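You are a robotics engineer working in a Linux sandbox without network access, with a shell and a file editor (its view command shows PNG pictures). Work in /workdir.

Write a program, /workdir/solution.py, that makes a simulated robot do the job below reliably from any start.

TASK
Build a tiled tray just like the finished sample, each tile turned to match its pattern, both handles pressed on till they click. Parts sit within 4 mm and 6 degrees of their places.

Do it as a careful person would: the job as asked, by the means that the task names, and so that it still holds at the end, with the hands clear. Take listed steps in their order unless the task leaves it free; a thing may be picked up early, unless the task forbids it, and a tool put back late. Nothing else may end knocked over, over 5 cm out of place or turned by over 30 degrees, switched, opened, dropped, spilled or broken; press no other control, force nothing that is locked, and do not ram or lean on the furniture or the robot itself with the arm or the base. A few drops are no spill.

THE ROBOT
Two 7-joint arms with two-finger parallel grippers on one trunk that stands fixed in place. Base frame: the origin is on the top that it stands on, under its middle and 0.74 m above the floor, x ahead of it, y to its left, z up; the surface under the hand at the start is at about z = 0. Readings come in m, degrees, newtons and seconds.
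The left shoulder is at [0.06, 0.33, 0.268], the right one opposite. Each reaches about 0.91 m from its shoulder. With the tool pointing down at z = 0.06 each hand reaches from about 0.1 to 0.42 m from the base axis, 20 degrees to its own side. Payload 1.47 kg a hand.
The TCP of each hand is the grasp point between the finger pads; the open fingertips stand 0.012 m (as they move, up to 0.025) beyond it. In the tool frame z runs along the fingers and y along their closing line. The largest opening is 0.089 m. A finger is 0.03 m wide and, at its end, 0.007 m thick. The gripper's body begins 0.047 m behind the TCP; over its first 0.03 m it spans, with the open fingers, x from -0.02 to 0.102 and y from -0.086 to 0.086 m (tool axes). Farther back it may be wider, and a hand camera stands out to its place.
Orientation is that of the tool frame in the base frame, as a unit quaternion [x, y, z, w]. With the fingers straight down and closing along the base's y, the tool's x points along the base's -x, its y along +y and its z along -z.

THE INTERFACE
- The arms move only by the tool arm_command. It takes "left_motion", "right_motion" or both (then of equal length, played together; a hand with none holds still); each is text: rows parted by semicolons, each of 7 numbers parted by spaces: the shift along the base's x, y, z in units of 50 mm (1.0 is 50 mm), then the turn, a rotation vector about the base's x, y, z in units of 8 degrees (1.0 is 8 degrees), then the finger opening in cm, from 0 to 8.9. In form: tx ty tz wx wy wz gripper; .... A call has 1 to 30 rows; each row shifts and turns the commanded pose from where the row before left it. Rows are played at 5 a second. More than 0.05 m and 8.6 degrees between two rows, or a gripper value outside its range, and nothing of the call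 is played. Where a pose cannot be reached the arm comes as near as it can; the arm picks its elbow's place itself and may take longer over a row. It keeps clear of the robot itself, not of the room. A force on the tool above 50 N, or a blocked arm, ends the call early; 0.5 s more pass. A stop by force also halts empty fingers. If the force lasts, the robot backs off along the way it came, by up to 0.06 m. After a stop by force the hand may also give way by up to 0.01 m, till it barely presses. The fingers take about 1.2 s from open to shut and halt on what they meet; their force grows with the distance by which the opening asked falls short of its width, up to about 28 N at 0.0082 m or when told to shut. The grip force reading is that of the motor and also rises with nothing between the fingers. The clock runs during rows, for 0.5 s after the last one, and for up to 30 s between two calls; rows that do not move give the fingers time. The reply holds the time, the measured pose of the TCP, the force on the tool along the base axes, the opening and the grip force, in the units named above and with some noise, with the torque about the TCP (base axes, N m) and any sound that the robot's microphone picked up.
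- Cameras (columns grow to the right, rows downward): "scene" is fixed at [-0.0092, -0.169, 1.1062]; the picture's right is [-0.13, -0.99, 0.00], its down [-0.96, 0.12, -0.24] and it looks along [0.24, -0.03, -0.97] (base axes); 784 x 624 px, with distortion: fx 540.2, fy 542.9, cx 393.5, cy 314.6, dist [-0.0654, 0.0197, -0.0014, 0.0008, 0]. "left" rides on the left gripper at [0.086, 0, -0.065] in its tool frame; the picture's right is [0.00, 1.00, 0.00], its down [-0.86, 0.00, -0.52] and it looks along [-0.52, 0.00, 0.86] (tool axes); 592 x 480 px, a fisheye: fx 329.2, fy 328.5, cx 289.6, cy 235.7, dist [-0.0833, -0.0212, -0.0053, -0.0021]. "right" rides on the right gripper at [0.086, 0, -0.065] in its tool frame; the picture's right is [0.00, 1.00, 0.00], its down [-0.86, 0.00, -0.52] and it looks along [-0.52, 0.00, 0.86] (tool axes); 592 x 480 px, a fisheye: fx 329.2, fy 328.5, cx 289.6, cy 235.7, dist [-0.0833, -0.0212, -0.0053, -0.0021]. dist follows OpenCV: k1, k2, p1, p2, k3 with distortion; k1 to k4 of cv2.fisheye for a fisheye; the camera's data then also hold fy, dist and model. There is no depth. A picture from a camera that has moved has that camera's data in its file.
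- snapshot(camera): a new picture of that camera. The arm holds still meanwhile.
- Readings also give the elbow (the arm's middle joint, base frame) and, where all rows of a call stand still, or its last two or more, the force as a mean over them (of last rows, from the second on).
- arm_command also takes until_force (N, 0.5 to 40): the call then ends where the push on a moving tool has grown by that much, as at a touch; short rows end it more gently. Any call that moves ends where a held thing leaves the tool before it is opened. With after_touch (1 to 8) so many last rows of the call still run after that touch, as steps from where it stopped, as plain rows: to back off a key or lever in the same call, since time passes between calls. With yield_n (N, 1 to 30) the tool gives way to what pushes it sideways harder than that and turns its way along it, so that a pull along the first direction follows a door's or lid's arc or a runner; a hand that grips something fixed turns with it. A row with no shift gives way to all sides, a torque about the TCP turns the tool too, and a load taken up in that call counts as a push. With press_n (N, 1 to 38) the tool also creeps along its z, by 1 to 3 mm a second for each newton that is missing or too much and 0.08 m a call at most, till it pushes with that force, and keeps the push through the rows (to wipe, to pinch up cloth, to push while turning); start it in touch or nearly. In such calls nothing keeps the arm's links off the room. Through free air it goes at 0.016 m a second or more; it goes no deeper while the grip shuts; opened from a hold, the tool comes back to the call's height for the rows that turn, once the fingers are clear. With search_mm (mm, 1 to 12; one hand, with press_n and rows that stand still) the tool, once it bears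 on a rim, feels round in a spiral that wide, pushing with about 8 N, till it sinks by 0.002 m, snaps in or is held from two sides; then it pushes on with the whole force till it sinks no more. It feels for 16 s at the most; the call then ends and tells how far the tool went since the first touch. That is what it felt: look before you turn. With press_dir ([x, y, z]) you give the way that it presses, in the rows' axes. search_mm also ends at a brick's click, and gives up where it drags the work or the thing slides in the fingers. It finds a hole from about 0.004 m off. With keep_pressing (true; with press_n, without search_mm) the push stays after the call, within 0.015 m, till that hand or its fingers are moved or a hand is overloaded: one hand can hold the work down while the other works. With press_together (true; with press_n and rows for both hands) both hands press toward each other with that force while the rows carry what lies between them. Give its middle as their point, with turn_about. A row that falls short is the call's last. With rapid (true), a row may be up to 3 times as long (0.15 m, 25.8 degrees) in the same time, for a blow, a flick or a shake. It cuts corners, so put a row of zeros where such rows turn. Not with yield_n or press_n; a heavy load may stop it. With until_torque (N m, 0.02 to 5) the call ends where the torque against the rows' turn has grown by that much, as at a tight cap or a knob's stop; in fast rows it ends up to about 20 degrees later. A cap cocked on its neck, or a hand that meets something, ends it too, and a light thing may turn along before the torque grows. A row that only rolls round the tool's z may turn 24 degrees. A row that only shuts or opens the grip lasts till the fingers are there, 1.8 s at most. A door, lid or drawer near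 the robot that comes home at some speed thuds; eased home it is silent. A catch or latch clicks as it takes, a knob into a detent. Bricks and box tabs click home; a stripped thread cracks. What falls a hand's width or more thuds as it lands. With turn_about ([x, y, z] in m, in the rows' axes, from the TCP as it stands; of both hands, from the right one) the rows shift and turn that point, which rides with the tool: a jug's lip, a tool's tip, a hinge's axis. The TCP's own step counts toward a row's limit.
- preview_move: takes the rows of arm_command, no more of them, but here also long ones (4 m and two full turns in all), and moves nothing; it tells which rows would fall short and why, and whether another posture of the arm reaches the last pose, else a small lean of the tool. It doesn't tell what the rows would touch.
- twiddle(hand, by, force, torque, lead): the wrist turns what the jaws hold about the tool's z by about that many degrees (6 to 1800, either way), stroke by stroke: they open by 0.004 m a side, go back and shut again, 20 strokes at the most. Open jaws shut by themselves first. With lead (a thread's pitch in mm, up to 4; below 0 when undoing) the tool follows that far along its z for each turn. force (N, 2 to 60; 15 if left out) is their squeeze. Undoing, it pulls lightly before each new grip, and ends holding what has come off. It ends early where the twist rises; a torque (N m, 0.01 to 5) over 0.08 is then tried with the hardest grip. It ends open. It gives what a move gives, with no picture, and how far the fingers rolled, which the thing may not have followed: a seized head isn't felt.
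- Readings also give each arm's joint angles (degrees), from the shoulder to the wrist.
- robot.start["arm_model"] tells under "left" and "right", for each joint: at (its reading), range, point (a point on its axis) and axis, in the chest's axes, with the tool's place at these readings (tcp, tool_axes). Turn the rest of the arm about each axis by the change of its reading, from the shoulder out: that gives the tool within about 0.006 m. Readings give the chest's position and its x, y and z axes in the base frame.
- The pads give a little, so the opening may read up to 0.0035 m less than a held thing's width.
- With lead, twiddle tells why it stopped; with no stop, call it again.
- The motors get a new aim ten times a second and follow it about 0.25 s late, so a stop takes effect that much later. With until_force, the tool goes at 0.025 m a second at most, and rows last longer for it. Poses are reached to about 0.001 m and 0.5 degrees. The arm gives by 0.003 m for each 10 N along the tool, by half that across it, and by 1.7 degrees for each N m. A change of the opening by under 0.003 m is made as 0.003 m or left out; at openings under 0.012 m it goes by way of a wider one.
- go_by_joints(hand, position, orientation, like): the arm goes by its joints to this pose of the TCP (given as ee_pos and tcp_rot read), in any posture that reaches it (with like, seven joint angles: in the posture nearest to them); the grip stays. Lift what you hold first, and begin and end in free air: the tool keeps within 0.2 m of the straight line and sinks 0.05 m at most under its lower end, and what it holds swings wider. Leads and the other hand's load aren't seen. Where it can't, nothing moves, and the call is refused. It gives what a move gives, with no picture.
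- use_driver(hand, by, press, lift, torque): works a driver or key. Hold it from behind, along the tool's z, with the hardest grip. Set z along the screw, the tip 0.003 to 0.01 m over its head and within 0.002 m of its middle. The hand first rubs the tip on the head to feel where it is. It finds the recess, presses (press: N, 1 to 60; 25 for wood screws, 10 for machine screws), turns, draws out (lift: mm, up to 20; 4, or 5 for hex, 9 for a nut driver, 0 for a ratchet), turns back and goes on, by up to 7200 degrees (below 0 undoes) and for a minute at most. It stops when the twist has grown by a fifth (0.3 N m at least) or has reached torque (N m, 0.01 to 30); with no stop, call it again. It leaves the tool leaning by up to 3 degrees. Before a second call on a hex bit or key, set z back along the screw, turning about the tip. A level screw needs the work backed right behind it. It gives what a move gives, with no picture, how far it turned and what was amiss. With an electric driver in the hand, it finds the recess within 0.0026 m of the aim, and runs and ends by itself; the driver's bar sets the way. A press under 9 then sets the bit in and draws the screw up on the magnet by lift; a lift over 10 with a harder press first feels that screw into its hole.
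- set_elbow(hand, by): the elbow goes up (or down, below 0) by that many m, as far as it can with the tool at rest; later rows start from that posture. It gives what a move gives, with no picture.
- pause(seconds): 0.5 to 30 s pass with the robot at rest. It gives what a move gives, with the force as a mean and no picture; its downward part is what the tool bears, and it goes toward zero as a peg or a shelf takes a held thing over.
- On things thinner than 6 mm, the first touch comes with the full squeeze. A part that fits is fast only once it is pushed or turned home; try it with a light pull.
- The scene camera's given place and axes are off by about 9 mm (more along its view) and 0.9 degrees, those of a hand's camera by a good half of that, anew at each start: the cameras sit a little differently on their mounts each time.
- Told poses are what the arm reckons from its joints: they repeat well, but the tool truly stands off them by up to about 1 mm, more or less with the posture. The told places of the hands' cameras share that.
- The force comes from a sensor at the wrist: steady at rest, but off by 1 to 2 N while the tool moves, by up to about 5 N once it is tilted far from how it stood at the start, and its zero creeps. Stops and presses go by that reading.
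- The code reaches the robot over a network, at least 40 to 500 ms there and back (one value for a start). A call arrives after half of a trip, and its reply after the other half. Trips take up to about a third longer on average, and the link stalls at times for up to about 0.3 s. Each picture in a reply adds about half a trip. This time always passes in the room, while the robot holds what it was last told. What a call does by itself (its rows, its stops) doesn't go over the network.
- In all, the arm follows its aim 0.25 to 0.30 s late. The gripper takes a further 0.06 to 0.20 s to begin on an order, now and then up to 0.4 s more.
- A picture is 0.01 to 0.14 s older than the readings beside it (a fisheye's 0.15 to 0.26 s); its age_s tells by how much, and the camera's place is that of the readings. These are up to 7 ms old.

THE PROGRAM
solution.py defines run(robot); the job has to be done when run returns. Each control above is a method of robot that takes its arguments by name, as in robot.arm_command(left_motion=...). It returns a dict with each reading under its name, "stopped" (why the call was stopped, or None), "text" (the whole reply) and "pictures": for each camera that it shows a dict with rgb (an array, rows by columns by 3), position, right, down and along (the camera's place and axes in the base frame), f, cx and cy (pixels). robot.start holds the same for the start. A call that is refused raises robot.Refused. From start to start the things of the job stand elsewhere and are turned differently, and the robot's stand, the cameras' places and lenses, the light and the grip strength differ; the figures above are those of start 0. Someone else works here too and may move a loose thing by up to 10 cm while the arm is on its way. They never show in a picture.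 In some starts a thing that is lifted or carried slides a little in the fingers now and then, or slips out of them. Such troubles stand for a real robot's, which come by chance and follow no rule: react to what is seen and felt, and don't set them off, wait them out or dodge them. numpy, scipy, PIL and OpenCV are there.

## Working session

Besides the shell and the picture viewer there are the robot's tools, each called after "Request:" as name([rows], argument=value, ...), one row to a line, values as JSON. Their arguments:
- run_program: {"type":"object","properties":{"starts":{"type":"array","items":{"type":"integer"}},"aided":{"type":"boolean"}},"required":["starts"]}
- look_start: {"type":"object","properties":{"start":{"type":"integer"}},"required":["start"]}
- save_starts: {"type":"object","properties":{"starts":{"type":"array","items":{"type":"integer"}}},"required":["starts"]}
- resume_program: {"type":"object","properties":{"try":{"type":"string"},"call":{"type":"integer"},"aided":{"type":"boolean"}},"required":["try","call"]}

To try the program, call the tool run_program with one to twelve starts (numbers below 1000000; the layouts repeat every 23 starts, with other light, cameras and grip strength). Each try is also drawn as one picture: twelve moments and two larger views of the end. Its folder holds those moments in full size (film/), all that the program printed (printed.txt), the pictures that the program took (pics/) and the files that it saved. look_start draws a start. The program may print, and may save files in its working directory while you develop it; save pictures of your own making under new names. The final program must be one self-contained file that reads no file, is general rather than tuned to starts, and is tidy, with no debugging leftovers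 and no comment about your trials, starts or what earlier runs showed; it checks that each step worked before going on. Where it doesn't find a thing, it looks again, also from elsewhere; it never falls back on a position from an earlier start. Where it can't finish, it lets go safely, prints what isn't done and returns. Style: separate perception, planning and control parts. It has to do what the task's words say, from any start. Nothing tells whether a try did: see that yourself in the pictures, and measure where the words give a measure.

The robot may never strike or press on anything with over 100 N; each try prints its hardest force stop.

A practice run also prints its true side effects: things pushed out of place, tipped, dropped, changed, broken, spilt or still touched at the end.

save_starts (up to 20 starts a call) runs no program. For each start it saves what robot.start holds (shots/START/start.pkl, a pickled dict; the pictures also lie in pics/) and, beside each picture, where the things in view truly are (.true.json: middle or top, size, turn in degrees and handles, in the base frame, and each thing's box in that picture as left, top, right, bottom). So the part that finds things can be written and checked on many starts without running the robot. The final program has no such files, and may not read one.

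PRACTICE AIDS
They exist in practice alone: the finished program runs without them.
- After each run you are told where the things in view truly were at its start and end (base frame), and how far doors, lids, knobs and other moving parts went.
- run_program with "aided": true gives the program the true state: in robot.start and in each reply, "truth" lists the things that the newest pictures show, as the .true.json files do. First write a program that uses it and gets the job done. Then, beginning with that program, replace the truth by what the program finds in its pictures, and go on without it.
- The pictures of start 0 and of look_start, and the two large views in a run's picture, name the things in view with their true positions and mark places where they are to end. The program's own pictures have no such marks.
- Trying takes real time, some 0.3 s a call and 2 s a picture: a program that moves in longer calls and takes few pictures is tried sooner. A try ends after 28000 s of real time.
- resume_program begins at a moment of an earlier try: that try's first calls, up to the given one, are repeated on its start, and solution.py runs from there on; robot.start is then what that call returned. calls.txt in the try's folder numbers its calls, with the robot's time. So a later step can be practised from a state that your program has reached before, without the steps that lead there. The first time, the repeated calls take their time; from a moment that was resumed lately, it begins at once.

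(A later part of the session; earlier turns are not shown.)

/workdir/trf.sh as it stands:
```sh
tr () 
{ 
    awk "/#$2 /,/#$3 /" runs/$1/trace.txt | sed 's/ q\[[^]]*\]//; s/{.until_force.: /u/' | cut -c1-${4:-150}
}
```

Request:
run_program(starts=[46,50,52,54,57,61,62,64,66,67,68,88])

```text
start 46: the program ran to its end; ended at 1124 s after 670 calls; force stops 0; side effects: none; picture: runs/021_start46/film.png
truly, at the start (base frame, m): tray bottom middle [0.368, -0.434, 0.02], turned 91.0 degrees; corner tile middle [0.285, -0.052, 0.013], turned -87.0 degrees; border tile middle [0.203, -0.056, 0.013], turned -1.0 degrees; border tile middle [0.455, -0.052, 0.013], turned -180.0 degrees; corner tile middle [0.461, 0.029, 0.013], turned -5.0 degrees; border tile middle [0.366, 0.034, 0.013], turned -93.0 degrees; flower tile middle [0.285, -0.139, 0.013], turned 0.0 degrees; flower tile middle [0.37, -0.052, 0.013], turned 3.0 degrees; border tile middle [0.205, 0.037, 0.013], turned -88.0 degrees; corner tile middle [0.282, 0.034, 0.013], turned 3.0 degrees; border tile middle [0.208, -0.135, 0.013], turned 99.0 degrees; border tile middle [0.461, -0.137, 0.013], turned 179.0 degrees; corner tile middle [0.367, -0.145, 0.013], turned 3.0 degrees; long rail middle [0.174, -0.343, 0.01], turned -114.0 degrees; short rail middle [0.32, -0.63, 0.01], turned 0.0 degrees; long rail middle [0.242, -0.591, 0.01], turned -3.0 degrees
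truly, at the end (base frame, m): tray bottom middle [0.365, -0.433, 0.02], turned 91.0 degrees; corner tile middle [0.315, -0.508, 0.013], turned 90.0 degrees; border tile middle [0.417, -0.457, 0.013], turned -89.0 degrees; border tile middle [0.313, -0.408, 0.013], turned 90.0 degrees; corner tile middle [0.417, -0.507, 0.013], turned -179.0 degrees; border tile middle [0.416, -0.407, 0.013], turned -89.0 degrees; flower tile middle [0.366, -0.457, 0.013], turned 91.0 degrees; flower tile middle [0.365, -0.407, 0.013], turned -89.0 degrees; border tile middle [0.366, -0.507, 0.013], turned -179.0 degrees; corner tile middle [0.416, -0.357, 0.013], turned -89.0 degrees; border tile middle [0.364, -0.357, 0.013], turned 1.0 degrees; border tile middle [0.314, -0.458, 0.013], turned 90.0 degrees; corner tile middle [0.313, -0.358, 0.013], turned 0.0 degrees; long rail middle [0.45, -0.432, 0.018], turned -89.0 degrees; short rail middle [0.366, -0.543, 0.018], turned -179.0 degrees; long rail middle [0.28, -0.434, 0.018], turned -89.0 degrees
#459 Setback: the fingers met something on their way down
#562 Setback: the handle does not find its pin
#670 The tray is finished.
#670 cpu 120 pics 115

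start 50: the program ran to its end; ended at 2951 s after 1276 calls; force stops 6, the hardest at 55 N; side effects: none; picture: runs/021_start50/film.png
truly, at the start (base frame, m): tray bottom middle [0.311, -0.029, 0.02], turned -160.0 degrees; corner tile middle [0.285, 0.298, 0.013], turned -87.0 degrees; border tile middle [0.21, 0.302, 0.013], turned -6.0 degrees; border tile middle [0.455, 0.298, 0.013], turned -180.0 degrees; corner tile middle [0.461, 0.382, 0.013], turned -11.0 degrees; border tile middle [0.37, 0.385, 0.013], turned -91.0 degrees; flower tile middle [0.286, 0.217, 0.013], turned 0.0 degrees; flower tile middle [0.371, 0.301, 0.013], turned 4.0 degrees; border tile middle [0.202, 0.392, 0.013], turned -92.0 degrees; corner tile middle [0.285, 0.385, 0.013], turned 1.0 degrees; border tile middle [0.194, 0.211, 0.013], turned 97.0 degrees; border tile middle [0.461, 0.207, 0.013], turned -174.0 degrees; corner tile middle [0.367, 0.211, 0.013], turned 2.0 degrees; long rail middle [0.32, -0.18, 0.01], turned 0.0 degrees; short rail middle [0.291, -0.292, 0.01], turned -3.0 degrees; long rail middle [0.309, -0.234, 0.01], turned 7.0 degrees
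truly, at the end (base frame, m): tray bottom middle [0.305, -0.025, 0.02], turned -125.0 degrees; corner tile middle [0.305, -0.115, 0.013], turned 145.0 degrees; border tile middle [0.264, -0.086, 0.013], turned 145.0 degrees; border tile middle [0.334, -0.074, 0.013], turned -125.0 degrees; corner tile middle [0.221, -0.057, 0.013], turned 55.0 degrees; border tile middle [0.277, 0.026, 0.013], turned 55.0 degrees; flower tile middle [0.32, -0.004, 0.013], turned -125.0 degrees; flower tile middle [0.293, -0.045, 0.013], turned 55.0 degrees; border tile middle [0.349, 0.038, 0.013], turned -35.0 degrees; corner tile middle [0.391, 0.008, 0.013], turned -125.0 degrees; border tile middle [0.362, -0.033, 0.013], turned -125.0 degrees; border tile middle [0.249, -0.016, 0.013], turned 55.0 degrees; corner tile middle [0.306, 0.067, 0.013], turned -35.0 degrees; long rail middle [0.235, 0.023, 0.018], turned 55.0 degrees; short rail middle [0.243, -0.115, 0.018], turned -35.0 degrees; long rail middle [0.375, -0.073, 0.018], turned 55.0 degrees
#167 Setback: a border tile is not in the left hand
#232 Setback: a corner tile is not in the left hand
#375 Setback: a flower tile is not in the left hand
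#399 Setback: the place of a border tile cannot be reached
#428 Setback: the place of a border tile cannot be reached
#459 Setback: the place of a border tile cannot be reached
#490 Setback: the place of a border tile cannot be reached
#521 Setback: the place of a border tile cannot be reached
#552 Setback: the place of a border tile cannot be reached
#583 Setback: the place of a border tile cannot be reached
#615 Setback: the place of a border tile cannot be reached
#646 Setback: the place of a border tile cannot be reached
#677 Setback: the place of a border tile cannot be reached
#708 Setback: the place of a border tile cannot be reached
#739 Setback: the place of a border tile cannot be reached
#771 Setback: the place of a border tile cannot be reached
#802 Setback: the place of a border tile cannot be reached
#1098 Setback: a handle does not click on
#1143 Setback: a handle does not click on
#1204 Setback: a handle does not click on
#1249 Setback: a handle does not click on
#1276 Not done: a handle has not clicked on
#1276 cpu 608 pics 337

start 52: the program ran to its end; ended at 1054 s after 533 calls; force stops 0; side effects: none; picture: runs/021_start52/film.png
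truly, at the start (base frame, m): tray bottom middle [0.265, -0.338, 0.02], turned -78.0 degrees; corner tile middle [0.285, -0.052, 0.013], turned -87.0 degrees; border tile middle [0.204, -0.049, 0.013], turned 1.0 degrees; border tile middle [0.464, -0.045, 0.013], turned -175.0 degrees; corner tile middle [0.458, 0.034, 0.013], turned 0.0 degrees; border tile middle [0.37, 0.035, 0.013], turned -91.0 degrees; flower tile middle [0.285, -0.139, 0.013], turned 0.0 degrees; flower tile middle [0.37, -0.052, 0.013], turned 3.0 degrees; border tile middle [0.209, 0.033, 0.013], turned -94.0 degrees; corner tile middle [0.288, 0.034, 0.013], turned 6.0 degrees; border tile middle [0.2, -0.139, 0.013], turned 93.0 degrees; border tile middle [0.451, -0.141, 0.013], turned -173.0 degrees; corner tile middle [0.37, -0.139, 0.013], turned 3.0 degrees; long rail middle [0.255, -0.537, 0.01], turned 0.0 degrees; short rail middle [0.303, -0.643, 0.01], turned 0.0 degrees; long rail middle [0.313, -0.578, 0.01], turned -2.0 degrees
truly, at the end (base frame, m): tray bottom middle [0.353, -0.397, 0.02], turned -95.0 degrees; corner tile middle [0.295, -0.467, 0.013], turned 85.0 degrees; border tile middle [0.304, -0.368, 0.013], turned 85.0 degrees; border tile middle [0.403, -0.426, 0.013], turned -95.0 degrees; corner tile middle [0.411, -0.326, 0.013], turned -95.0 degrees; border tile middle [0.407, -0.376, 0.013], turned -95.0 degrees; flower tile middle [0.352, -0.422, 0.013], turned 85.0 degrees; flower tile middle [0.356, -0.372, 0.013], turned -95.0 degrees; border tile middle [0.346, -0.471, 0.013], turned 175.0 degrees; corner tile middle [0.398, -0.476, 0.013], turned 175.0 degrees; border tile middle [0.36, -0.322, 0.013], turned -5.0 degrees; border tile middle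 [0.3, -0.418, 0.013], turned 85.0 degrees; corner tile middle [0.309, -0.318, 0.013], turned -5.0 degrees; long rail middle [0.269, -0.39, 0.018], turned 85.0 degrees; short rail middle [0.363, -0.288, 0.018], turned 175.0 degrees; long rail middle [0.438, -0.405, 0.018], turned 85.0 degrees
#533 The tray is finished.
#533 cpu 84 pics 92

start 54: the program ran to its end; ended at 1160 s after 645 calls; force stops 0; side effects: none; picture: runs/021_start54/film.png
truly, at the start (base frame, m): tray bottom middle [0.325, -0.055, 0.02], turned 166.0 degrees; corner tile middle [0.285, 0.248, 0.013], turned -87.0 degrees; border tile middle [0.197, 0.24, 0.013], turned 8.0 degrees; border tile middle [0.455, 0.248, 0.013], turned -180.0 degrees; corner tile middle [0.458, 0.334, 0.013], turned -1.0 degrees; border tile middle [0.37, 0.335, 0.013], turned -91.0 degrees; flower tile middle [0.285, 0.161, 0.013], turned 0.0 degrees; flower tile middle [0.371, 0.243, 0.013], turned 7.0 degrees; border tile middle [0.197, 0.341, 0.013], turned -93.0 degrees; corner tile middle [0.285, 0.335, 0.013], turned 1.0 degrees; border tile middle [0.2, 0.161, 0.013], turned 93.0 degrees; border tile middle [0.455, 0.161, 0.013], turned -177.0 degrees; corner tile middle [0.369, 0.163, 0.013], turned 8.0 degrees; long rail middle [0.128, -0.217, 0.01], turned -10.0 degrees; short rail middle [0.372, -0.212, 0.01], turned -4.0 degrees; long rail middle [0.437, -0.267, 0.01], turned 5.0 degrees
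truly, at the end (base frame, m): tray bottom middle [0.304, -0.071, 0.02], turned 166.0 degrees; corner tile middle [0.219, -0.103, 0.013], turned 76.0 degrees; border tile middle [0.377, -0.089, 0.013], turned -104.0 degrees; border tile middle [0.268, -0.116, 0.013], turned 166.0 degrees; corner tile middle [0.389, -0.039, 0.013], turned -104.0 degrees; border tile middle [0.316, -0.127, 0.013], turned 166.0 degrees; flower tile middle [0.279, -0.065, 0.013], turned -14.0 degrees; flower tile middle [0.328, -0.076, 0.013], turned 166.0 degrees; border tile middle [0.231, -0.054, 0.013], turned 76.0 degrees; corner tile middle [0.244, -0.003, 0.013], turned -14.0 degrees; border tile middle [0.292, -0.015, 0.013], turned -14.0 degrees; border tile middle [0.341, -0.027, 0.013], turned -14.0 degrees; corner tile middle [0.365, -0.139, 0.013], turned 166.0 degrees; long rail middle [0.325, 0.011, 0.018], turned 166.0 degrees; short rail middle [0.198, -0.045, 0.018], turned -104.0 degrees; long rail middle [0.284, -0.154, 0.018], turned -14.0 degrees
#645 The tray is finished.
#645 cpu 112 pics 108

start 57: the program ran to its end; ended at 1110 s after 634 calls; force stops 0; side effects: none; picture: runs/021_start57/film.png
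truly, at the start (base frame, m): tray bottom middle [0.376, 0.045, 0.02], turned -17.0 degrees; corner tile middle [0.285, 0.348, 0.013], turned -87.0 degrees; border tile middle [0.197, 0.346, 0.013], turned -12.0 degrees; border tile middle [0.463, 0.346, 0.013], turned 178.0 degrees; corner tile middle [0.451, 0.44, 0.013], turned -5.0 degrees; border tile middle [0.366, 0.438, 0.013], turned -85.0 degrees; flower tile middle [0.285, 0.261, 0.013], turned 0.0 degrees; flower tile middle [0.37, 0.348, 0.013], turned 3.0 degrees; border tile middle [0.2, 0.435, 0.013], turned -93.0 degrees; corner tile middle [0.285, 0.435, 0.013], turned 1.0 degrees; border tile middle [0.193, 0.261, 0.013], turned 95.0 degrees; border tile middle [0.446, 0.261, 0.013], turned -179.0 degrees; corner tile middle [0.37, 0.261, 0.013], turned 3.0 degrees; long rail middle [0.328, -0.117, 0.01], turned 2.0 degrees; short rail middle [0.363, -0.247, 0.01], turned 3.0 degrees; long rail middle [0.349, -0.182, 0.01], turned 0.0 degrees
truly, at the end (base frame, m): tray bottom middle [0.307, 0.059, 0.02], turned 9.0 degrees; corner tile middle [0.225, 0.099, 0.013], turned 9.0 degrees; border tile middle [0.38, 0.072, 0.013], turned -81.0 degrees; border tile middle [0.29, 0.005, 0.013], turned -171.0 degrees; corner tile middle [0.373, 0.122, 0.013], turned -81.0 degrees; border tile middle [0.323, 0.114, 0.013], turned 9.0 degrees; flower tile middle [0.282, 0.056, 0.013], turned 9.0 degrees; flower tile middle [0.331, 0.064, 0.013], turned -171.0 degrees; border tile middle [0.274, 0.107, 0.013], turned 9.0 degrees; corner tile middle [0.24, -0.003, 0.013], turned 99.0 degrees; border tile middle [0.232, 0.049, 0.013], turned 99.0 degrees; border tile middle [0.339, 0.012, 0.013],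 turned -171.0 degrees; corner tile middle [0.388, 0.02, 0.013], turned -171.0 degrees; long rail middle [0.294, 0.143, 0.018], turned 9.0 degrees; short rail middle [0.198, 0.042, 0.018], turned 99.0 degrees; long rail middle [0.319, -0.025, 0.018], turned -171.0 degrees
#160 Setback: a border tile is not in the left hand
#194 Setback: a border tile is not in the left hand
#634 The tray is finished.
#634 cpu 145 pics 124

start 61: the program ran to its end; ended at 1025 s after 579 calls; force stops 0; side effects: none; picture: runs/021_start61/film.png
truly, at the start (base frame, m): tray bottom middle [0.276, -0.031, 0.02], turned 150.0 degrees; corner tile middle [0.285, 0.248, 0.013], turned -87.0 degrees; border tile middle [0.2, 0.248, 0.013], turned -4.0 degrees; border tile middle [0.457, 0.248, 0.013], turned -175.0 degrees; corner tile middle [0.452, 0.338, 0.013], turned 3.0 degrees; border tile middle [0.37, 0.335, 0.013], turned -91.0 degrees; flower tile middle [0.287, 0.164, 0.013], turned -2.0 degrees; flower tile middle [0.37, 0.248, 0.013], turned 3.0 degrees; border tile middle [0.194, 0.333, 0.013], turned -89.0 degrees; corner tile middle [0.285, 0.335, 0.013], turned 1.0 degrees; border tile middle [0.193, 0.163, 0.013], turned 100.0 degrees; border tile middle [0.461, 0.156, 0.013], turned -177.0 degrees; corner tile middle [0.368, 0.169, 0.013], turned 3.0 degrees; long rail middle [0.31, -0.219, 0.01], turned -5.0 degrees; short rail middle [0.372, -0.331, 0.01], turned -1.0 degrees; long rail middle [0.323, -0.271, 0.01], turned -3.0 degrees
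truly, at the end (base frame, m): tray bottom middle [0.287, -0.029, 0.02], turned 106.0 degrees; corner tile middle [0.217, 0.028, 0.013], turned 15.0 degrees; border tile middle [0.307, -0.1, 0.013], turned -164.0 degrees; border tile middle [0.23, -0.02, 0.013], turned 105.0 degrees; corner tile middle [0.357, -0.087, 0.013], turned -165.0 degrees; border tile middle [0.343, -0.039, 0.013], turned -75.0 degrees; flower tile middle [0.279, -0.004, 0.013], turned -74.0 degrees; flower tile middle [0.294, -0.052, 0.013], turned 106.0 degrees; border tile middle [0.266, 0.044, 0.013], turned 16.0 degrees; corner tile middle [0.316, 0.057, 0.013], turned -75.0 degrees; border tile middle [0.33, 0.009, 0.013], turned -75.0 degrees; border tile middle [0.244, -0.068, 0.013], turned 105.0 degrees; corner tile middle [0.258, -0.116, 0.013], turned 105.0 degrees; long rail middle [0.369, -0.007, 0.018], turned -74.0 degrees; short rail middle [0.257, 0.076, 0.018], turned 16.0 degrees; long rail middle [0.205, -0.052, 0.018], turned -74.0 degrees
#579 The tray is finished.
#579 cpu 102 pics 102

start 62: the program ran to its end; ended at 1699 s after 861 calls; force stops 0; side effects: none; picture: runs/021_start62/film.png
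truly, at the start (base frame, m): tray bottom middle [0.328, -0.015, 0.02], turned -7.0 degrees; corner tile middle [0.288, 0.25, 0.013], turned -86.0 degrees; border tile middle [0.2, 0.248, 0.013], turned -4.0 degrees; border tile middle [0.459, 0.248, 0.013], turned -179.0 degrees; corner tile middle [0.46, 0.331, 0.013], turned -2.0 degrees; border tile middle [0.37, 0.335, 0.013], turned -91.0 degrees; flower tile middle [0.285, 0.161, 0.013], turned 0.0 degrees; flower tile middle [0.37, 0.248, 0.013], turned 3.0 degrees; border tile middle [0.208, 0.332, 0.013], turned -94.0 degrees; corner tile middle [0.285, 0.335, 0.013], turned 1.0 degrees; border tile middle [0.196, 0.161, 0.013], turned 95.0 degrees; border tile middle [0.457, 0.163, 0.013], turned -176.0 degrees; corner tile middle [0.37, 0.161, 0.013], turned 3.0 degrees; long rail middle [0.21, -0.194, 0.01], turned -22.0 degrees; short rail middle [0.332, -0.333, 0.01], turned -6.0 degrees; long rail middle [0.46, -0.23, 0.01], turned 156.0 degrees
truly, at the end (base frame, m): tray bottom middle [0.308, -0.059, 0.02], turned -7.0 degrees; corner tile middle [0.227, -0.101, 0.013], turned 83.0 degrees; border tile middle [0.382, -0.068, 0.013], turned -97.0 degrees; border tile middle [0.326, -0.114, 0.013], turned 173.0 degrees; corner tile middle [0.389, -0.017, 0.013], turned -97.0 degrees; border tile middle [0.339, -0.011, 0.013], turned -7.0 degrees; flower tile middle [0.283, -0.056, 0.013], turned -7.0 degrees; flower tile middle [0.333, -0.063, 0.013], turned 173.0 degrees; border tile middle [0.233, -0.05, 0.013], turned 83.0 degrees; corner tile middle [0.24, 0.001, 0.013], turned -7.0 degrees; border tile middle [0.289, -0.005, 0.013], turned -7.0 degrees; border tile middle [0.276, -0.108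, 0.013], turned 173.0 degrees; corner tile middle [0.376, -0.119, 0.013], turned 173.0 degrees; long rail middle [0.318, 0.025, 0.018], turned -7.0 degrees; short rail middle [0.199, -0.046, 0.018], turned 83.0 degrees; long rail middle [0.297, -0.143, 0.018], turned 173.0 degrees
#129 Setback: a corner tile is not in the left hand
#365 Setback: the fingers met something on their way down
#397 Setback: the fingers met something on their way down
#437 Setback: the fingers met something on their way down
#478 Setback: the fingers met something on their way down
#519 Setback: the fingers met something on their way down
#560 Setback: the fingers met something on their way down
#861 The tray is finished.
#861 cpu 287 pics 192

start 64: the program ran to its end; ended at 1347 s after 689 calls; force stops 0; side effects: none; picture: runs/021_start64/film.png
truly, at the start (base frame, m): tray bottom middle [0.273, -0.29, 0.02], turned -178.0 degrees; corner tile middle [0.285, -0.052, 0.013], turned -87.0 degrees; border tile middle [0.2, -0.052, 0.013], turned -4.0 degrees; border tile middle [0.455, -0.052, 0.013], turned -180.0 degrees; corner tile middle [0.463, 0.032, 0.013], turned 1.0 degrees; border tile middle [0.37, 0.035, 0.013], turned -91.0 degrees; flower tile middle [0.285, -0.139, 0.013], turned 0.0 degrees; flower tile middle [0.37, -0.052, 0.013], turned 3.0 degrees; border tile middle [0.2, 0.035, 0.013], turned -92.0 degrees; corner tile middle [0.285, 0.035, 0.013], turned 1.0 degrees; border tile middle [0.198, -0.139, 0.013], turned 101.0 degrees; border tile middle [0.447, -0.132, 0.013], turned -177.0 degrees; corner tile middle [0.37, -0.139, 0.013], turned 3.0 degrees; long rail middle [0.398, -0.443, 0.01], turned 4.0 degrees; short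 rail middle [0.282, -0.625, 0.01], turned -1.0 degrees; long rail middle [0.213, -0.538, 0.01], turned -22.0 degrees
truly, at the end (base frame, m): tray bottom middle [0.351, -0.429, 0.02], turned -98.0 degrees; corner tile middle [0.31, -0.349, 0.013], turned -8.0 degrees; border tile middle [0.303, -0.399, 0.013], turned 82.0 degrees; border tile middle [0.399, -0.461, 0.013], turned -98.0 degrees; corner tile middle [0.412, -0.362, 0.013], turned -98.0 degrees; border tile middle [0.405, -0.411, 0.013], turned -98.0 degrees; flower tile middle [0.347, -0.455, 0.013], turned 82.0 degrees; flower tile middle [0.355, -0.405, 0.013], turned -98.0 degrees; border tile middle [0.341, -0.504, 0.013], turned 172.0 degrees; corner tile middle [0.391, -0.51, 0.013], turned 172.0 degrees; border tile middle [0.361, -0.356, 0.013], turned -8.0 degrees; border tile middle [0.296, -0.448, 0.013], turned 82.0 degrees; corner tile middle [0.289, -0.498, 0.013], turned 82.0 degrees; long rail middle [0.267, -0.418, 0.018], turned -98.0 degrees; short rail middle [0.335, -0.538, 0.018], turned -8.0 degrees; long rail middle [0.435, -0.441, 0.018], turned 82.0 degrees
#180 Setback: a corner tile is not in the right hand
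#298 Setback: a border tile is not in the right hand
#372 Setback: a border tile is no longer where it was
#689 The tray is finished.
#689 cpu 172 pics 137

start 66: the program ran to its end; ended at 903 s after 545 calls; force stops 1, the hardest at 55 N; side effects: none; picture: runs/021_start66/film.png
truly, at the start (base frame, m): tray bottom middle [0.416, -0.407, 0.02], turned -84.0 degrees; corner tile middle [0.285, -0.152, 0.013], turned -87.0 degrees; border tile middle [0.202, -0.154, 0.013], turned -9.0 degrees; border tile middle [0.455, -0.152, 0.013], turned -180.0 degrees; corner tile middle [0.455, -0.065, 0.013], turned -2.0 degrees; border tile middle [0.37, -0.065, 0.013], turned -94.0 degrees; flower tile middle [0.285, -0.239, 0.013], turned 0.0 degrees; flower tile middle [0.37, -0.152, 0.013], turned 3.0 degrees; border tile middle [0.2, -0.065, 0.013], turned -93.0 degrees; corner tile middle [0.285, -0.065, 0.013], turned 1.0 degrees; border tile middle [0.206, -0.239, 0.013], turned 88.0 degrees; border tile middle [0.455, -0.239, 0.013], turned -177.0 degrees; corner tile middle [0.37, -0.239, 0.013], turned 3.0 degrees; long rail middle [0.404, -0.629, 0.01], turned -177.0 degrees; short rail middle [0.11, -0.482, 0.01], turned 115.0 degrees; long rail middle [0.234, -0.51, 0.01], turned -103.0 degrees
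truly, at the end (base frame, m): tray bottom middle [0.355, -0.523, 0.02], turned -92.0 degrees; corner tile middle [0.409, -0.45, 0.013], turned -92.0 degrees; border tile middle [0.352, -0.598, 0.013], turned 178.0 degrees; border tile middle [0.302, -0.547, 0.013], turned 88.0 degrees; corner tile middle [0.404, -0.6, 0.013], turned 178.0 degrees; border tile middle [0.406, -0.55, 0.013], turned -92.0 degrees; flower tile middle [0.357, -0.498, 0.013], turned -92.0 degrees; flower tile middle [0.355, -0.548, 0.013], turned 88.0 degrees; border tile middle [0.407, -0.5, 0.013], turned -92.0 degrees; corner tile middle [0.306, -0.447, 0.013], turned -2.0 degrees; border tile middle [0.357, -0.448, 0.013], turned -2.0 degrees; border tile middle [0.304, -0.497, 0.013], turned 88.0 degrees; corner tile middle [0.3, -0.597, 0.013], turned 88.0 degrees; long rail middle [0.27, -0.52, 0.018], turned 88.0 degrees; short rail middle [0.35, -0.633, 0.018], turned 178.0 degrees; long rail middle [0.44, -0.526, 0.018], turned 88.0 degrees
#545 The tray is finished.
#545 cpu 80 pics 99

start 67: the program ran to its end; ended at 1197 s after 666 calls; force stops 1, the hardest at 51 N; side effects: none; picture: runs/021_start67/film.png
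truly, at the start (base frame, m): tray bottom middle [0.251, 0.079, 0.02], turned 31.0 degrees; corner tile middle [0.285, 0.348, 0.013], turned -87.0 degrees; border tile middle [0.2, 0.348, 0.013], turned -4.0 degrees; border tile middle [0.455, 0.348, 0.013], turned -180.0 degrees; corner tile middle [0.455, 0.435, 0.013], turned -2.0 degrees; border tile middle [0.37, 0.435, 0.013], turned -91.0 degrees; flower tile middle [0.291, 0.262, 0.013], turned 2.0 degrees; flower tile middle [0.37, 0.348, 0.013], turned 3.0 degrees; border tile middle [0.204, 0.431, 0.013], turned -96.0 degrees; corner tile middle [0.285, 0.435, 0.013], turned 1.0 degrees; border tile middle [0.2, 0.261, 0.013], turned 93.0 degrees; border tile middle [0.455, 0.261, 0.013], turned -177.0 degrees; corner tile middle [0.37, 0.261, 0.013], turned 3.0 degrees; long rail middle [0.235, -0.119, 0.01], turned -2.0 degrees; short rail middle [0.446, -0.176, 0.01], turned -4.0 degrees; long rail middle [0.485, -0.438, 0.01], turned -178.0 degrees
truly, at the end (base frame, m): tray bottom middle [0.282, -0.008, 0.02], turned 68.0 degrees; corner tile middle [0.358, 0.043, 0.013], turned -112.0 degrees; border tile middle [0.255, -0.078, 0.013], turned 158.0 degrees; border tile middle [0.32, -0.05, 0.013], turned -112.0 degrees; corner tile middle [0.262, 0.081, 0.013], turned -22.0 degrees; border tile middle [0.224, -0.012, 0.013], turned 68.0 degrees; flower tile middle [0.291, 0.015, 0.013], turned -112.0 degrees; flower tile middle [0.272, -0.031, 0.013], turned 68.0 degrees; border tile middle [0.339, -0.004, 0.013], turned -112.0 degrees; corner tile middle [0.302, -0.097, 0.013], turned 158.0 degrees; border tile middle [0.31, 0.061, 0.013], turned -22.0 degrees; border tile middle [0.243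, 0.034, 0.013], turned 68.0 degrees; corner tile middle [0.206, -0.059, 0.013], turned 68.0 degrees; long rail middle [0.203, 0.023, 0.018], turned -112.0 degrees; short rail middle [0.322, 0.093, 0.018], turned -22.0 degrees; long rail middle [0.36, -0.04, 0.018], turned -112.0 degrees
#570 Setback: the handle does not find its pin
#666 The tray is finished.
#666 cpu 174 pics 122

start 68: the program ran to its end; ended at 937 s after 538 calls; force stops 0; side effects: none; picture: runs/021_start68/film.png
truly, at the start (base frame, m): tray bottom middle [0.31, -0.342, 0.02], turned -92.0 degrees; corner tile middle [0.285, -0.052, 0.013], turned -87.0 degrees; border tile middle [0.195, -0.051, 0.013], turned -1.0 degrees; border tile middle [0.458, -0.052, 0.013], turned -174.0 degrees; corner tile middle [0.455, 0.035, 0.013], turned -2.0 degrees; border tile middle [0.366, 0.036, 0.013], turned -88.0 degrees; flower tile middle [0.285, -0.139, 0.013], turned 0.0 degrees; flower tile middle [0.37, -0.052, 0.013], turned 3.0 degrees; border tile middle [0.197, 0.034, 0.013], turned -99.0 degrees; corner tile middle [0.285, 0.035, 0.013], turned 1.0 degrees; border tile middle [0.207, -0.141, 0.013], turned 91.0 degrees; border tile middle [0.461, -0.138, 0.013], turned -171.0 degrees; corner tile middle [0.37, -0.139, 0.013], turned 3.0 degrees; long rail middle [0.397, -0.52, 0.01], turned 174.0 degrees; short rail middle [0.293, -0.585, 0.01], turned 2.0 degrees; long rail middle [0.125, -0.509, 0.01], turned -69.0 degrees
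truly, at the end (base frame, m): tray bottom middle [0.361, -0.342, 0.02], turned -92.0 degrees; corner tile middle [0.313, -0.265, 0.013], turned -2.0 degrees; border tile middle [0.412, -0.369, 0.013], turned -92.0 degrees; border tile middle [0.311, -0.315, 0.013], turned 88.0 degrees; corner tile middle [0.41, -0.418, 0.013], turned 178.0 degrees; border tile middle [0.359, -0.416, 0.013], turned 178.0 degrees; flower tile middle [0.36, -0.366, 0.013], turned 88.0 degrees; flower tile middle [0.363, -0.316, 0.013], turned -92.0 degrees; border tile middle [0.414, -0.319, 0.013], turned -92.0 degrees; corner tile middle [0.416, -0.269, 0.013], turned -92.0 degrees; border tile middle [0.366, -0.266, 0.013], turned -2.0 degrees; border tile middle [0.309, -0.365, 0.013], turned 88.0 degrees; corner tile middle [0.307, -0.415, 0.013], turned 88.0 degrees; long rail middle [0.446, -0.345, 0.018], turned -92.0 degrees; short rail middle [0.365, -0.233, 0.018], turned -2.0 degrees; long rail middle [0.277, -0.339, 0.018], turned -92.0 degrees
#538 The tray is finished.
#538 cpu 85 pics 92

start 88: the program ran to its end; ended at 1182 s after 620 calls; force stops 0; side effects: none; picture: runs/021_start88/film.png
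truly, at the start (base frame, m): tray bottom middle [0.295, -0.083, 0.02], turned 79.0 degrees; corner tile middle [0.285, 0.248, 0.013], turned -87.0 degrees; border tile middle [0.2, 0.248, 0.013], turned -4.0 degrees; border tile middle [0.464, 0.244, 0.013], turned -176.0 degrees; corner tile middle [0.455, 0.335, 0.013], turned -2.0 degrees; border tile middle [0.37, 0.335, 0.013], turned -91.0 degrees; flower tile middle [0.286, 0.157, 0.013], turned 2.0 degrees; flower tile middle [0.37, 0.248, 0.013], turned 3.0 degrees; border tile middle [0.206, 0.338, 0.013], turned -99.0 degrees; corner tile middle [0.285, 0.335, 0.013], turned 1.0 degrees; border tile middle [0.202, 0.158, 0.013], turned 87.0 degrees; border tile middle [0.455, 0.161, 0.013], turned -177.0 degrees; corner tile middle [0.37, 0.161, 0.013], turned 3.0 degrees; long rail middle [0.113, 0.013, 0.01], turned 86.0 degrees; short rail middle [0.23, -0.282, 0.01], turned 0.0 degrees; long rail middle [0.484, -0.168, 0.01], turned 99.0 degrees
truly, at the end (base frame, m): tray bottom middle [0.315, -0.038, 0.02], turned 78.0 degrees; corner tile middle [0.28, 0.046, 0.013], turned -12.0 degrees; border tile middle [0.299, -0.112, 0.013], turned 168.0 degrees; border tile middle [0.269, -0.003, 0.013], turned 78.0 degrees; corner tile middle [0.35, -0.122, 0.013], turned 168.0 degrees; border tile middle [0.36, -0.073, 0.013], turned -102.0 degrees; flower tile middle [0.32, -0.014, 0.013], turned -102.0 degrees; flower tile middle [0.309, -0.063, 0.013], turned 78.0 degrees; border tile middle [0.33, 0.035, 0.013], turned -12.0 degrees; corner tile middle [0.381, 0.025, 0.013], turned -102.0 degrees; border tile middle [0.371, -0.024, 0.013], turned -102.0 degrees; border tile middle [0.259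, -0.052, 0.013], turned 78.0 degrees; corner tile middle [0.249, -0.101, 0.013], turned 78.0 degrees; long rail middle [0.398, -0.056, 0.018], turned 78.0 degrees; short rail middle [0.292, -0.145, 0.018], turned -12.0 degrees; long rail middle [0.232, -0.021, 0.018], turned -102.0 degrees
#93 Setback: the long rail finds no pin under it
#620 The tray is finished.
#620 cpu 134 pics 114
```

```bash
cd /workdir; . trf.sh; tr 021_start50 1040 1150 170 | grep -v -e 'snap' -e 'tile \[' -e 'rail \[' -e 'rack \[' | awk '!/go_ r .*w88.[0-9]/'
```

```text
   #1040 t2426 arm l p[310.7  13.  120.8] F[3.7, 2.5, -0.9] w11.7/28   
   #1041 t2428 arm r p[360.8 -17.5 126.8] F[-0.3, 0.8, 1.0] w31.2/0   
   #1042 t2431 arm r p[355.8 -74.3 181.4] F[-0.2, 0.8, 0.9] w31.2/0   
   #1043 t2434 go_ r p[ 319.2 -480.1  300.3] F[-0.1, 1.3, 1.2] w31.2/0 offlike 0  
PASS_ON 
   #1044 t2438 go_ l p[310.   17.2 170.7] F[2.2, 0.8, -2.9] w11.2/28 offlike 5  
   #1045 t2441 go_ r p[359.2 -95.9 169.9] F[0.5, 0.8, 0.6] w31.2/0 offlike 2  
   #1046 t2445 arm r p[359.1 -16.8 169.7] F[0.4, 0.5, 0.8] w31.2/0 u6}  
       feel <pass_on [-0.71 -0.11 -0.53] [0.08 0.24 0.09]
   #1047 t2447 arm r p[359.1 -16.7 170.1] F[-0.1, 0.6, 3.5] w10.9/27   
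   #1048 t2448 arm l p[310.4  17.2 170.1] F[2.3, 0.7, -2.0] w31.2/0   
   #1049 t2451 arm l p[310.5  97.7 170.3] F[2.2, 0.7, -2.0] w31.2/0   
   #1050 t2455 go_ l p[162.8 611.5 301. ] F[1.2, 1.5, -0.9] w31.2/0 offlike 1  
MOUNT 
   #1051 t2457 go_ r p[358.3 -16.4 289.5] F[0.5, 0.5, -0.3] w10.9/28 offlike 5  
   #1052 t2461 go_ r p[ 219.7 -149.2  139.8] F[-0.5, 0.8, -0.1] w10.9/28 offlike 2  
       fit_part <measure_held m0.40 moved [-1.29 -0.09  0.22] [ 0.03  1.21 -0.01]
       fit_part <measure_held m0.54 moved [-1.09 -0.08 -0.04] [ 0.01  0.8  -0.03]
   #1054 t2463 arm r p[253.  -89.6 140.4] F[0.1, 1.1, -0.3] w10.9/28   
       fit_outlines <fit_tray m0.94 moved [-0.16 -0.37  0.22] -0.01
   #1056 t2465 arm r p[ 243.6 -117.2  131.8] F[0.0, 1.0, 0.4] w10.9/28   
   #1057 t2467 arm r p[ 249.  -120.5  113.2] F[-0.4, 1.0, 0.0] w10.9/27   
   #1058 t2470 arm r p[ 248.3 -120.7  106.8] F[-0.1, 0.9, 0.1] w10.9/28 u2} stopped in row 10 (right hand): TOUCH 
       hole <touch_pins 0 [0.08 5.08 3.32]
   #1059 t2471 arm r p[ 249.  -120.5  114.5] F[-0.3, 0.6, -0.2] w10.9/29   
   #1060 t2472 arm r p[ 245.7 -117.3  105.9] F[-0.1, 0.7, -0.1] w10.9/28   
   #1061 t2477 arm r p[ 241.9 -115.6  101.7] F[-0.9, 0.3, 2.2] w10.9/28 u2} stopped in row 20 (right hand): TOUCH 
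       hole <touch_pins 1 [-0.03  5.16  1.36]
   #1062 t2478 arm r p[ 246.  -119.3  105.7] F[-0.2, 1.1, 0.3] w10.9/28   
   #1063 t2480 arm r p[ 242.  -122.4  105.9] F[-0.4, 0.9, 0.2] w10.9/28   
   #1064 t2484 arm r p[ 241.8 -122.1   95.9] F[-0.2, 1.1, 0.0] w10.9/28 unp.float64(2.0)}  
       hole <dip 0 [-1.49 -0.39 -6.39]
   #1065 t2485 arm r p[ 242.  -122.1   96.4] F[-0.2, 1.0, -0.2] w10.9/28   
   #1066 t2488 arm r p[ 239.  -120.7   92.1] F[-0.2, 0.9, 0.3] w10.9/28 unp.float64(3.105265258158991)}  
       hole <dip 1 [-1.45 -0.43 -6.23]
       middle <slip_on_pins [-1.44 -0.21 -0.34]
   #1067 t2489 arm r p[ 238.9 -120.8   92. ] F[-0.1, 1.0, 0.2] w10.9/28   
   #1068 t2491 arm r p[ 239.1 -120.4   88.5] F[0.0, 0.9, 0.9] w10.9/27 u2.5} stopped in row 3 (right hand): TOUCH 
       feel <slip_on_pins [0.06 0.35 1.25] [0.   0.02 0.16]
   #1069 t2492 arm r p[ 239.1 -120.4   88.5] F[-0.1, 1.0, 1.2] w17.2/0   
   #1070 t2494 arm r p[ 239.1 -121.2  143.3] F[0.1, 1.0, 1.2] w17.2/0   
   #1071 t2495 arm r p[252.3 -90.4 140.1] F[-0.2, 0.9, 1.0] w17.2/0   
       fit_outlines <fit_tray m0.90 moved [-0.02 -0.53  0.65] -0.02
       fit_part <part_in m1.00 moved [-0.39 -0.22  1.15] [ 0.01 -0.04 -0.07]
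PRESS_HANDLE 
   #1073 t2498 arm r p[252.2 -90.8 140.3] F[-0.3, 0.9, 1.0] w0.0/20   
   #1074 t2501 go_ r p[312.9 -14.9 128.2] F[-0.2, 0.8, 1.1] w0.0/21 offlike 4  
       fit_outlines <fit_tray m0.58 moved [-0.51  1.25  0.35] 0.03
   #1076 t2505 go_ r p[319.2 -41.2 132.8] F[-0.1, 0.8, 1.2] w0.0/21 offlike 3  
       fit_outlines <fit_tray m0.99 moved [-0.9   0.9   0.33] 0.04
   #1078 t2508 go_ r p[313.8 -14.7 128.7] F[-0.2, 0.8, 1.3] w0.0/21 offlike 5  
   #1079 t2510 arm r p[364.9  58.2 128.2] F[-0.4, 0.5, 0.9] w0.0/20   
   #1080 t2512 arm r p[363.9  58.7 108.8] F[-0.4, 1.2, 0.9] w0.0/21   
   #1081 t2517 arm r p[367.1  63.9  99.5] F[-0.5, 0.6, 2.4] w0.0/22 u30} stopped in row 20 (right hand): TOUCH 
   #1082 t2518 arm r p[367.3  63.5 108.8] F[-0.1, 1.0, 0.9] w0.0/21   
   #1083 t2519 arm r p[364.   59.3 107.3] F[-0.4, 1.1, 1.0] w0.0/21   
   #1084 t2524 arm r p[366.7  64.4  99.6] F[-0.2, 0.9, 1.6] w0.0/21 u40} stopped in row 21 (right hand): TOUCH 
   #1085 t2526 arm r p[366.2  63.6 108.5] F[-0.4, 1.1, 1.1] w0.0/21   
   #1086 t2527 arm r p[363.8  58.6 107. ] F[-0.2, 0.8, 0.8] w0.0/21   
   #1087 t2532 arm r p[367.1  63.5  98.6] F[-8.1, -8.1, 42.0] w0.0/22   
   #1088 t2533 arm r p[367.1  63.3  98.8] F[-2.1, -0.4, 22.5] w0.0/22   
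   #1089 t2536 arm r p[328.1  84.8 107.7] F[0.1, 0.9, 0.9] w0.0/21   
   #1090 t2541 arm r p[329.7  88.7  98.7] F[-0.8, 1.4, 2.4] w0.0/21 u40} stopped in row 21 (right hand): TOUCH 
   #1091 t2542 arm r p[329.5  87.4 108.3] F[0.0, 1.1, 1.0] w0.0/20   
   #1092 t2545 arm r p[400.5  32.7 108.6] F[-0.7, 1.0, 0.8] w0.0/21   
   #1093 t2550 arm r p[402.3  35.6  99. ] F[-0.8, 0.0, 3.3] w0.0/20 u40} stopped in row 21 (right hand): TOUCH 
   #1094 t2552 arm r p[402.2  35.7 108.3] F[-0.2, 1.1, 0.9] w0.0/20   
   #1095 t2554 arm r p[363.8  59.4 107.4] F[-0.5, 1.0, 0.9] w0.0/21   
   #1096 t2559 arm r p[366.8  63.2  98.9] F[-7.4, -7.7, 40.4] w0.0/21   
   #1097 t2560 arm r p[366.7  62.6  98.9] F[-1.7, -0.2, 20.9] w0.0/22   
   #1098 t2562 arm r p[364.7  57.7 129.1] F[-0.5, 0.9, 1.0] w0.0/21   
>>> Setback: a handle does not click on
RECOVER 
   #1099 t2563 arm r p[364.7  57.8 129. ] F[-0.4, 0.9, 1.0] w3.9/0   
   #1100 t2565 arm r p[365.4  57.3 144.3] F[-0.5, 1.0, 1.2] w3.9/0   
   #1101 t2567 arm r p[365.3  57.3 143.9] F[-0.4, 1.0, 1.0] w88.9/0   
       fit_outlines <fit_tray m0.98 moved [1.16 2.27 0.04] 0.18
       take_stock <g missing []
          tray bottom [301.93 -27.91   8.04] y54.85 t0.2
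          handle [364.6   61.88  67.04] y144.75 t0.2
          handle [ 238.75 -116.89   67.19] y144.92 t0.1
PRESS_HANDLE 
   #1122 t2609 arm r p[ 247.8 -180.2  254.6] F[-0.3, 1.1, 0.8] w0.0/22   
   #1123 t2613 go_ r p[ 239.5 -116.8  128.1] F[-0.6, 1.0, 1.1] w0.0/23 offlike 1  
       fit_outlines <fit_tray m1.00 moved [ 0.41 -0.42  0.3 ] 0.02
   #1125 t2615 arm r p[ 240.  -117.3  108.1] F[-0.5, 0.9, 1.4] w0.0/23   
   #1126 t2620 arm r p[ 243.  -113.1   99.3] F[-0.9, 0.6, 4.3] w0.0/22 u30} stopped in row 17 (right hand): TOUCH 
   #1127 t2621 arm r p[ 242.7 -113.3  109.2] F[-0.3, 1.3, 0.9] w0.0/23   
   #1128 t2622 arm r p[ 238.9 -117.6  108.1] F[-0.4, 1.2, 1.0] w0.0/23   
   #1129 t2627 arm r p[ 242.4 -113.7   99.5] F[-0.2, 1.1, 2.0] w0.0/22 u40} stopped in row 19 (right hand): TOUCH 
   #1130 t2628 arm r p[ 241.8 -114.1  108.9] F[-0.3, 1.1, 1.3] w0.0/22   
   #1131 t2629 arm r p[ 239.1 -117.7  107.4] F[-0.5, 1.2, 1.1] w0.0/22   
   #1132 t2635 arm r p[ 242.4 -112.8   99.7] F[-0.9, 0.8, 3.1] w0.0/22  stopped in row 22 (right hand): the force on the tool passed its limit at 51 N (the readings are f
   #1133 t2636 arm r p[ 242.1 -114.   108.8] F[-0.6, 0.9, 1.2] w0.0/23   
   #1134 t2638 arm r p[202.7 -92.4 107.7] F[-0.8, 0.9, 1.2] w0.0/23   
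   #1135 t2643 arm r p[203.8 -90.9  99. ] F[-0.9, 1.1, 3.0] w0.0/22 u40} stopped in row 19 (right hand): TOUCH 
   #1136 t2644 arm r p[202.2 -92.3 108.1] F[-0.8, 1.2, 1.1] w0.0/23   
   #1137 t2647 arm r p[ 275.1 -145.6  107.3] F[-0.5, 1.1, 1.5] w0.0/23   
   #1138 t2652 arm r p[ 275.7 -143.5   98.9] F[-1.2, 1.0, 2.9] w0.0/23 u40} stopped in row 17 (right hand): TOUCH 
   #1139 t2653 arm r p[ 274.5 -144.7  108.3] F[-0.6, 1.0, 1.1] w0.0/23   
   #1140 t2655 arm r p[ 237.7 -118.8  108.1] F[-0.5, 1.0, 1.3] w0.0/23   
   #1141 t2660 arm r p[ 241.9 -114.1   99.6] F[-0.3, 1.4, 2.1] w0.0/22  stopped in row 22 (right hand): the force on the tool passed its limit at 55 N (the readings are f
   #1142 t2662 arm r p[ 242.1 -114.5  108.2] F[-0.8, 1.1, 1.2] w0.0/22   
   #1143 t2663 arm r p[ 238.8 -118.   126.6] F[-0.6, 0.9, 1.2] w0.0/23   
>>> Setback: a handle does not click on
RECOVER 
   #1144 t2665 arm r p[ 238.4 -117.5  127.1] F[-0.6, 1.1, 1.1] w3.9/0   
   #1145 t2666 arm r p[ 239.  -118.   142.3] F[-0.5, 1.1, 1.1] w3.9/0   
   #1146 t2668 arm r p[ 238.9 -117.9  142.1] F[-0.4, 1.1, 1.1] w88.4/0   
```

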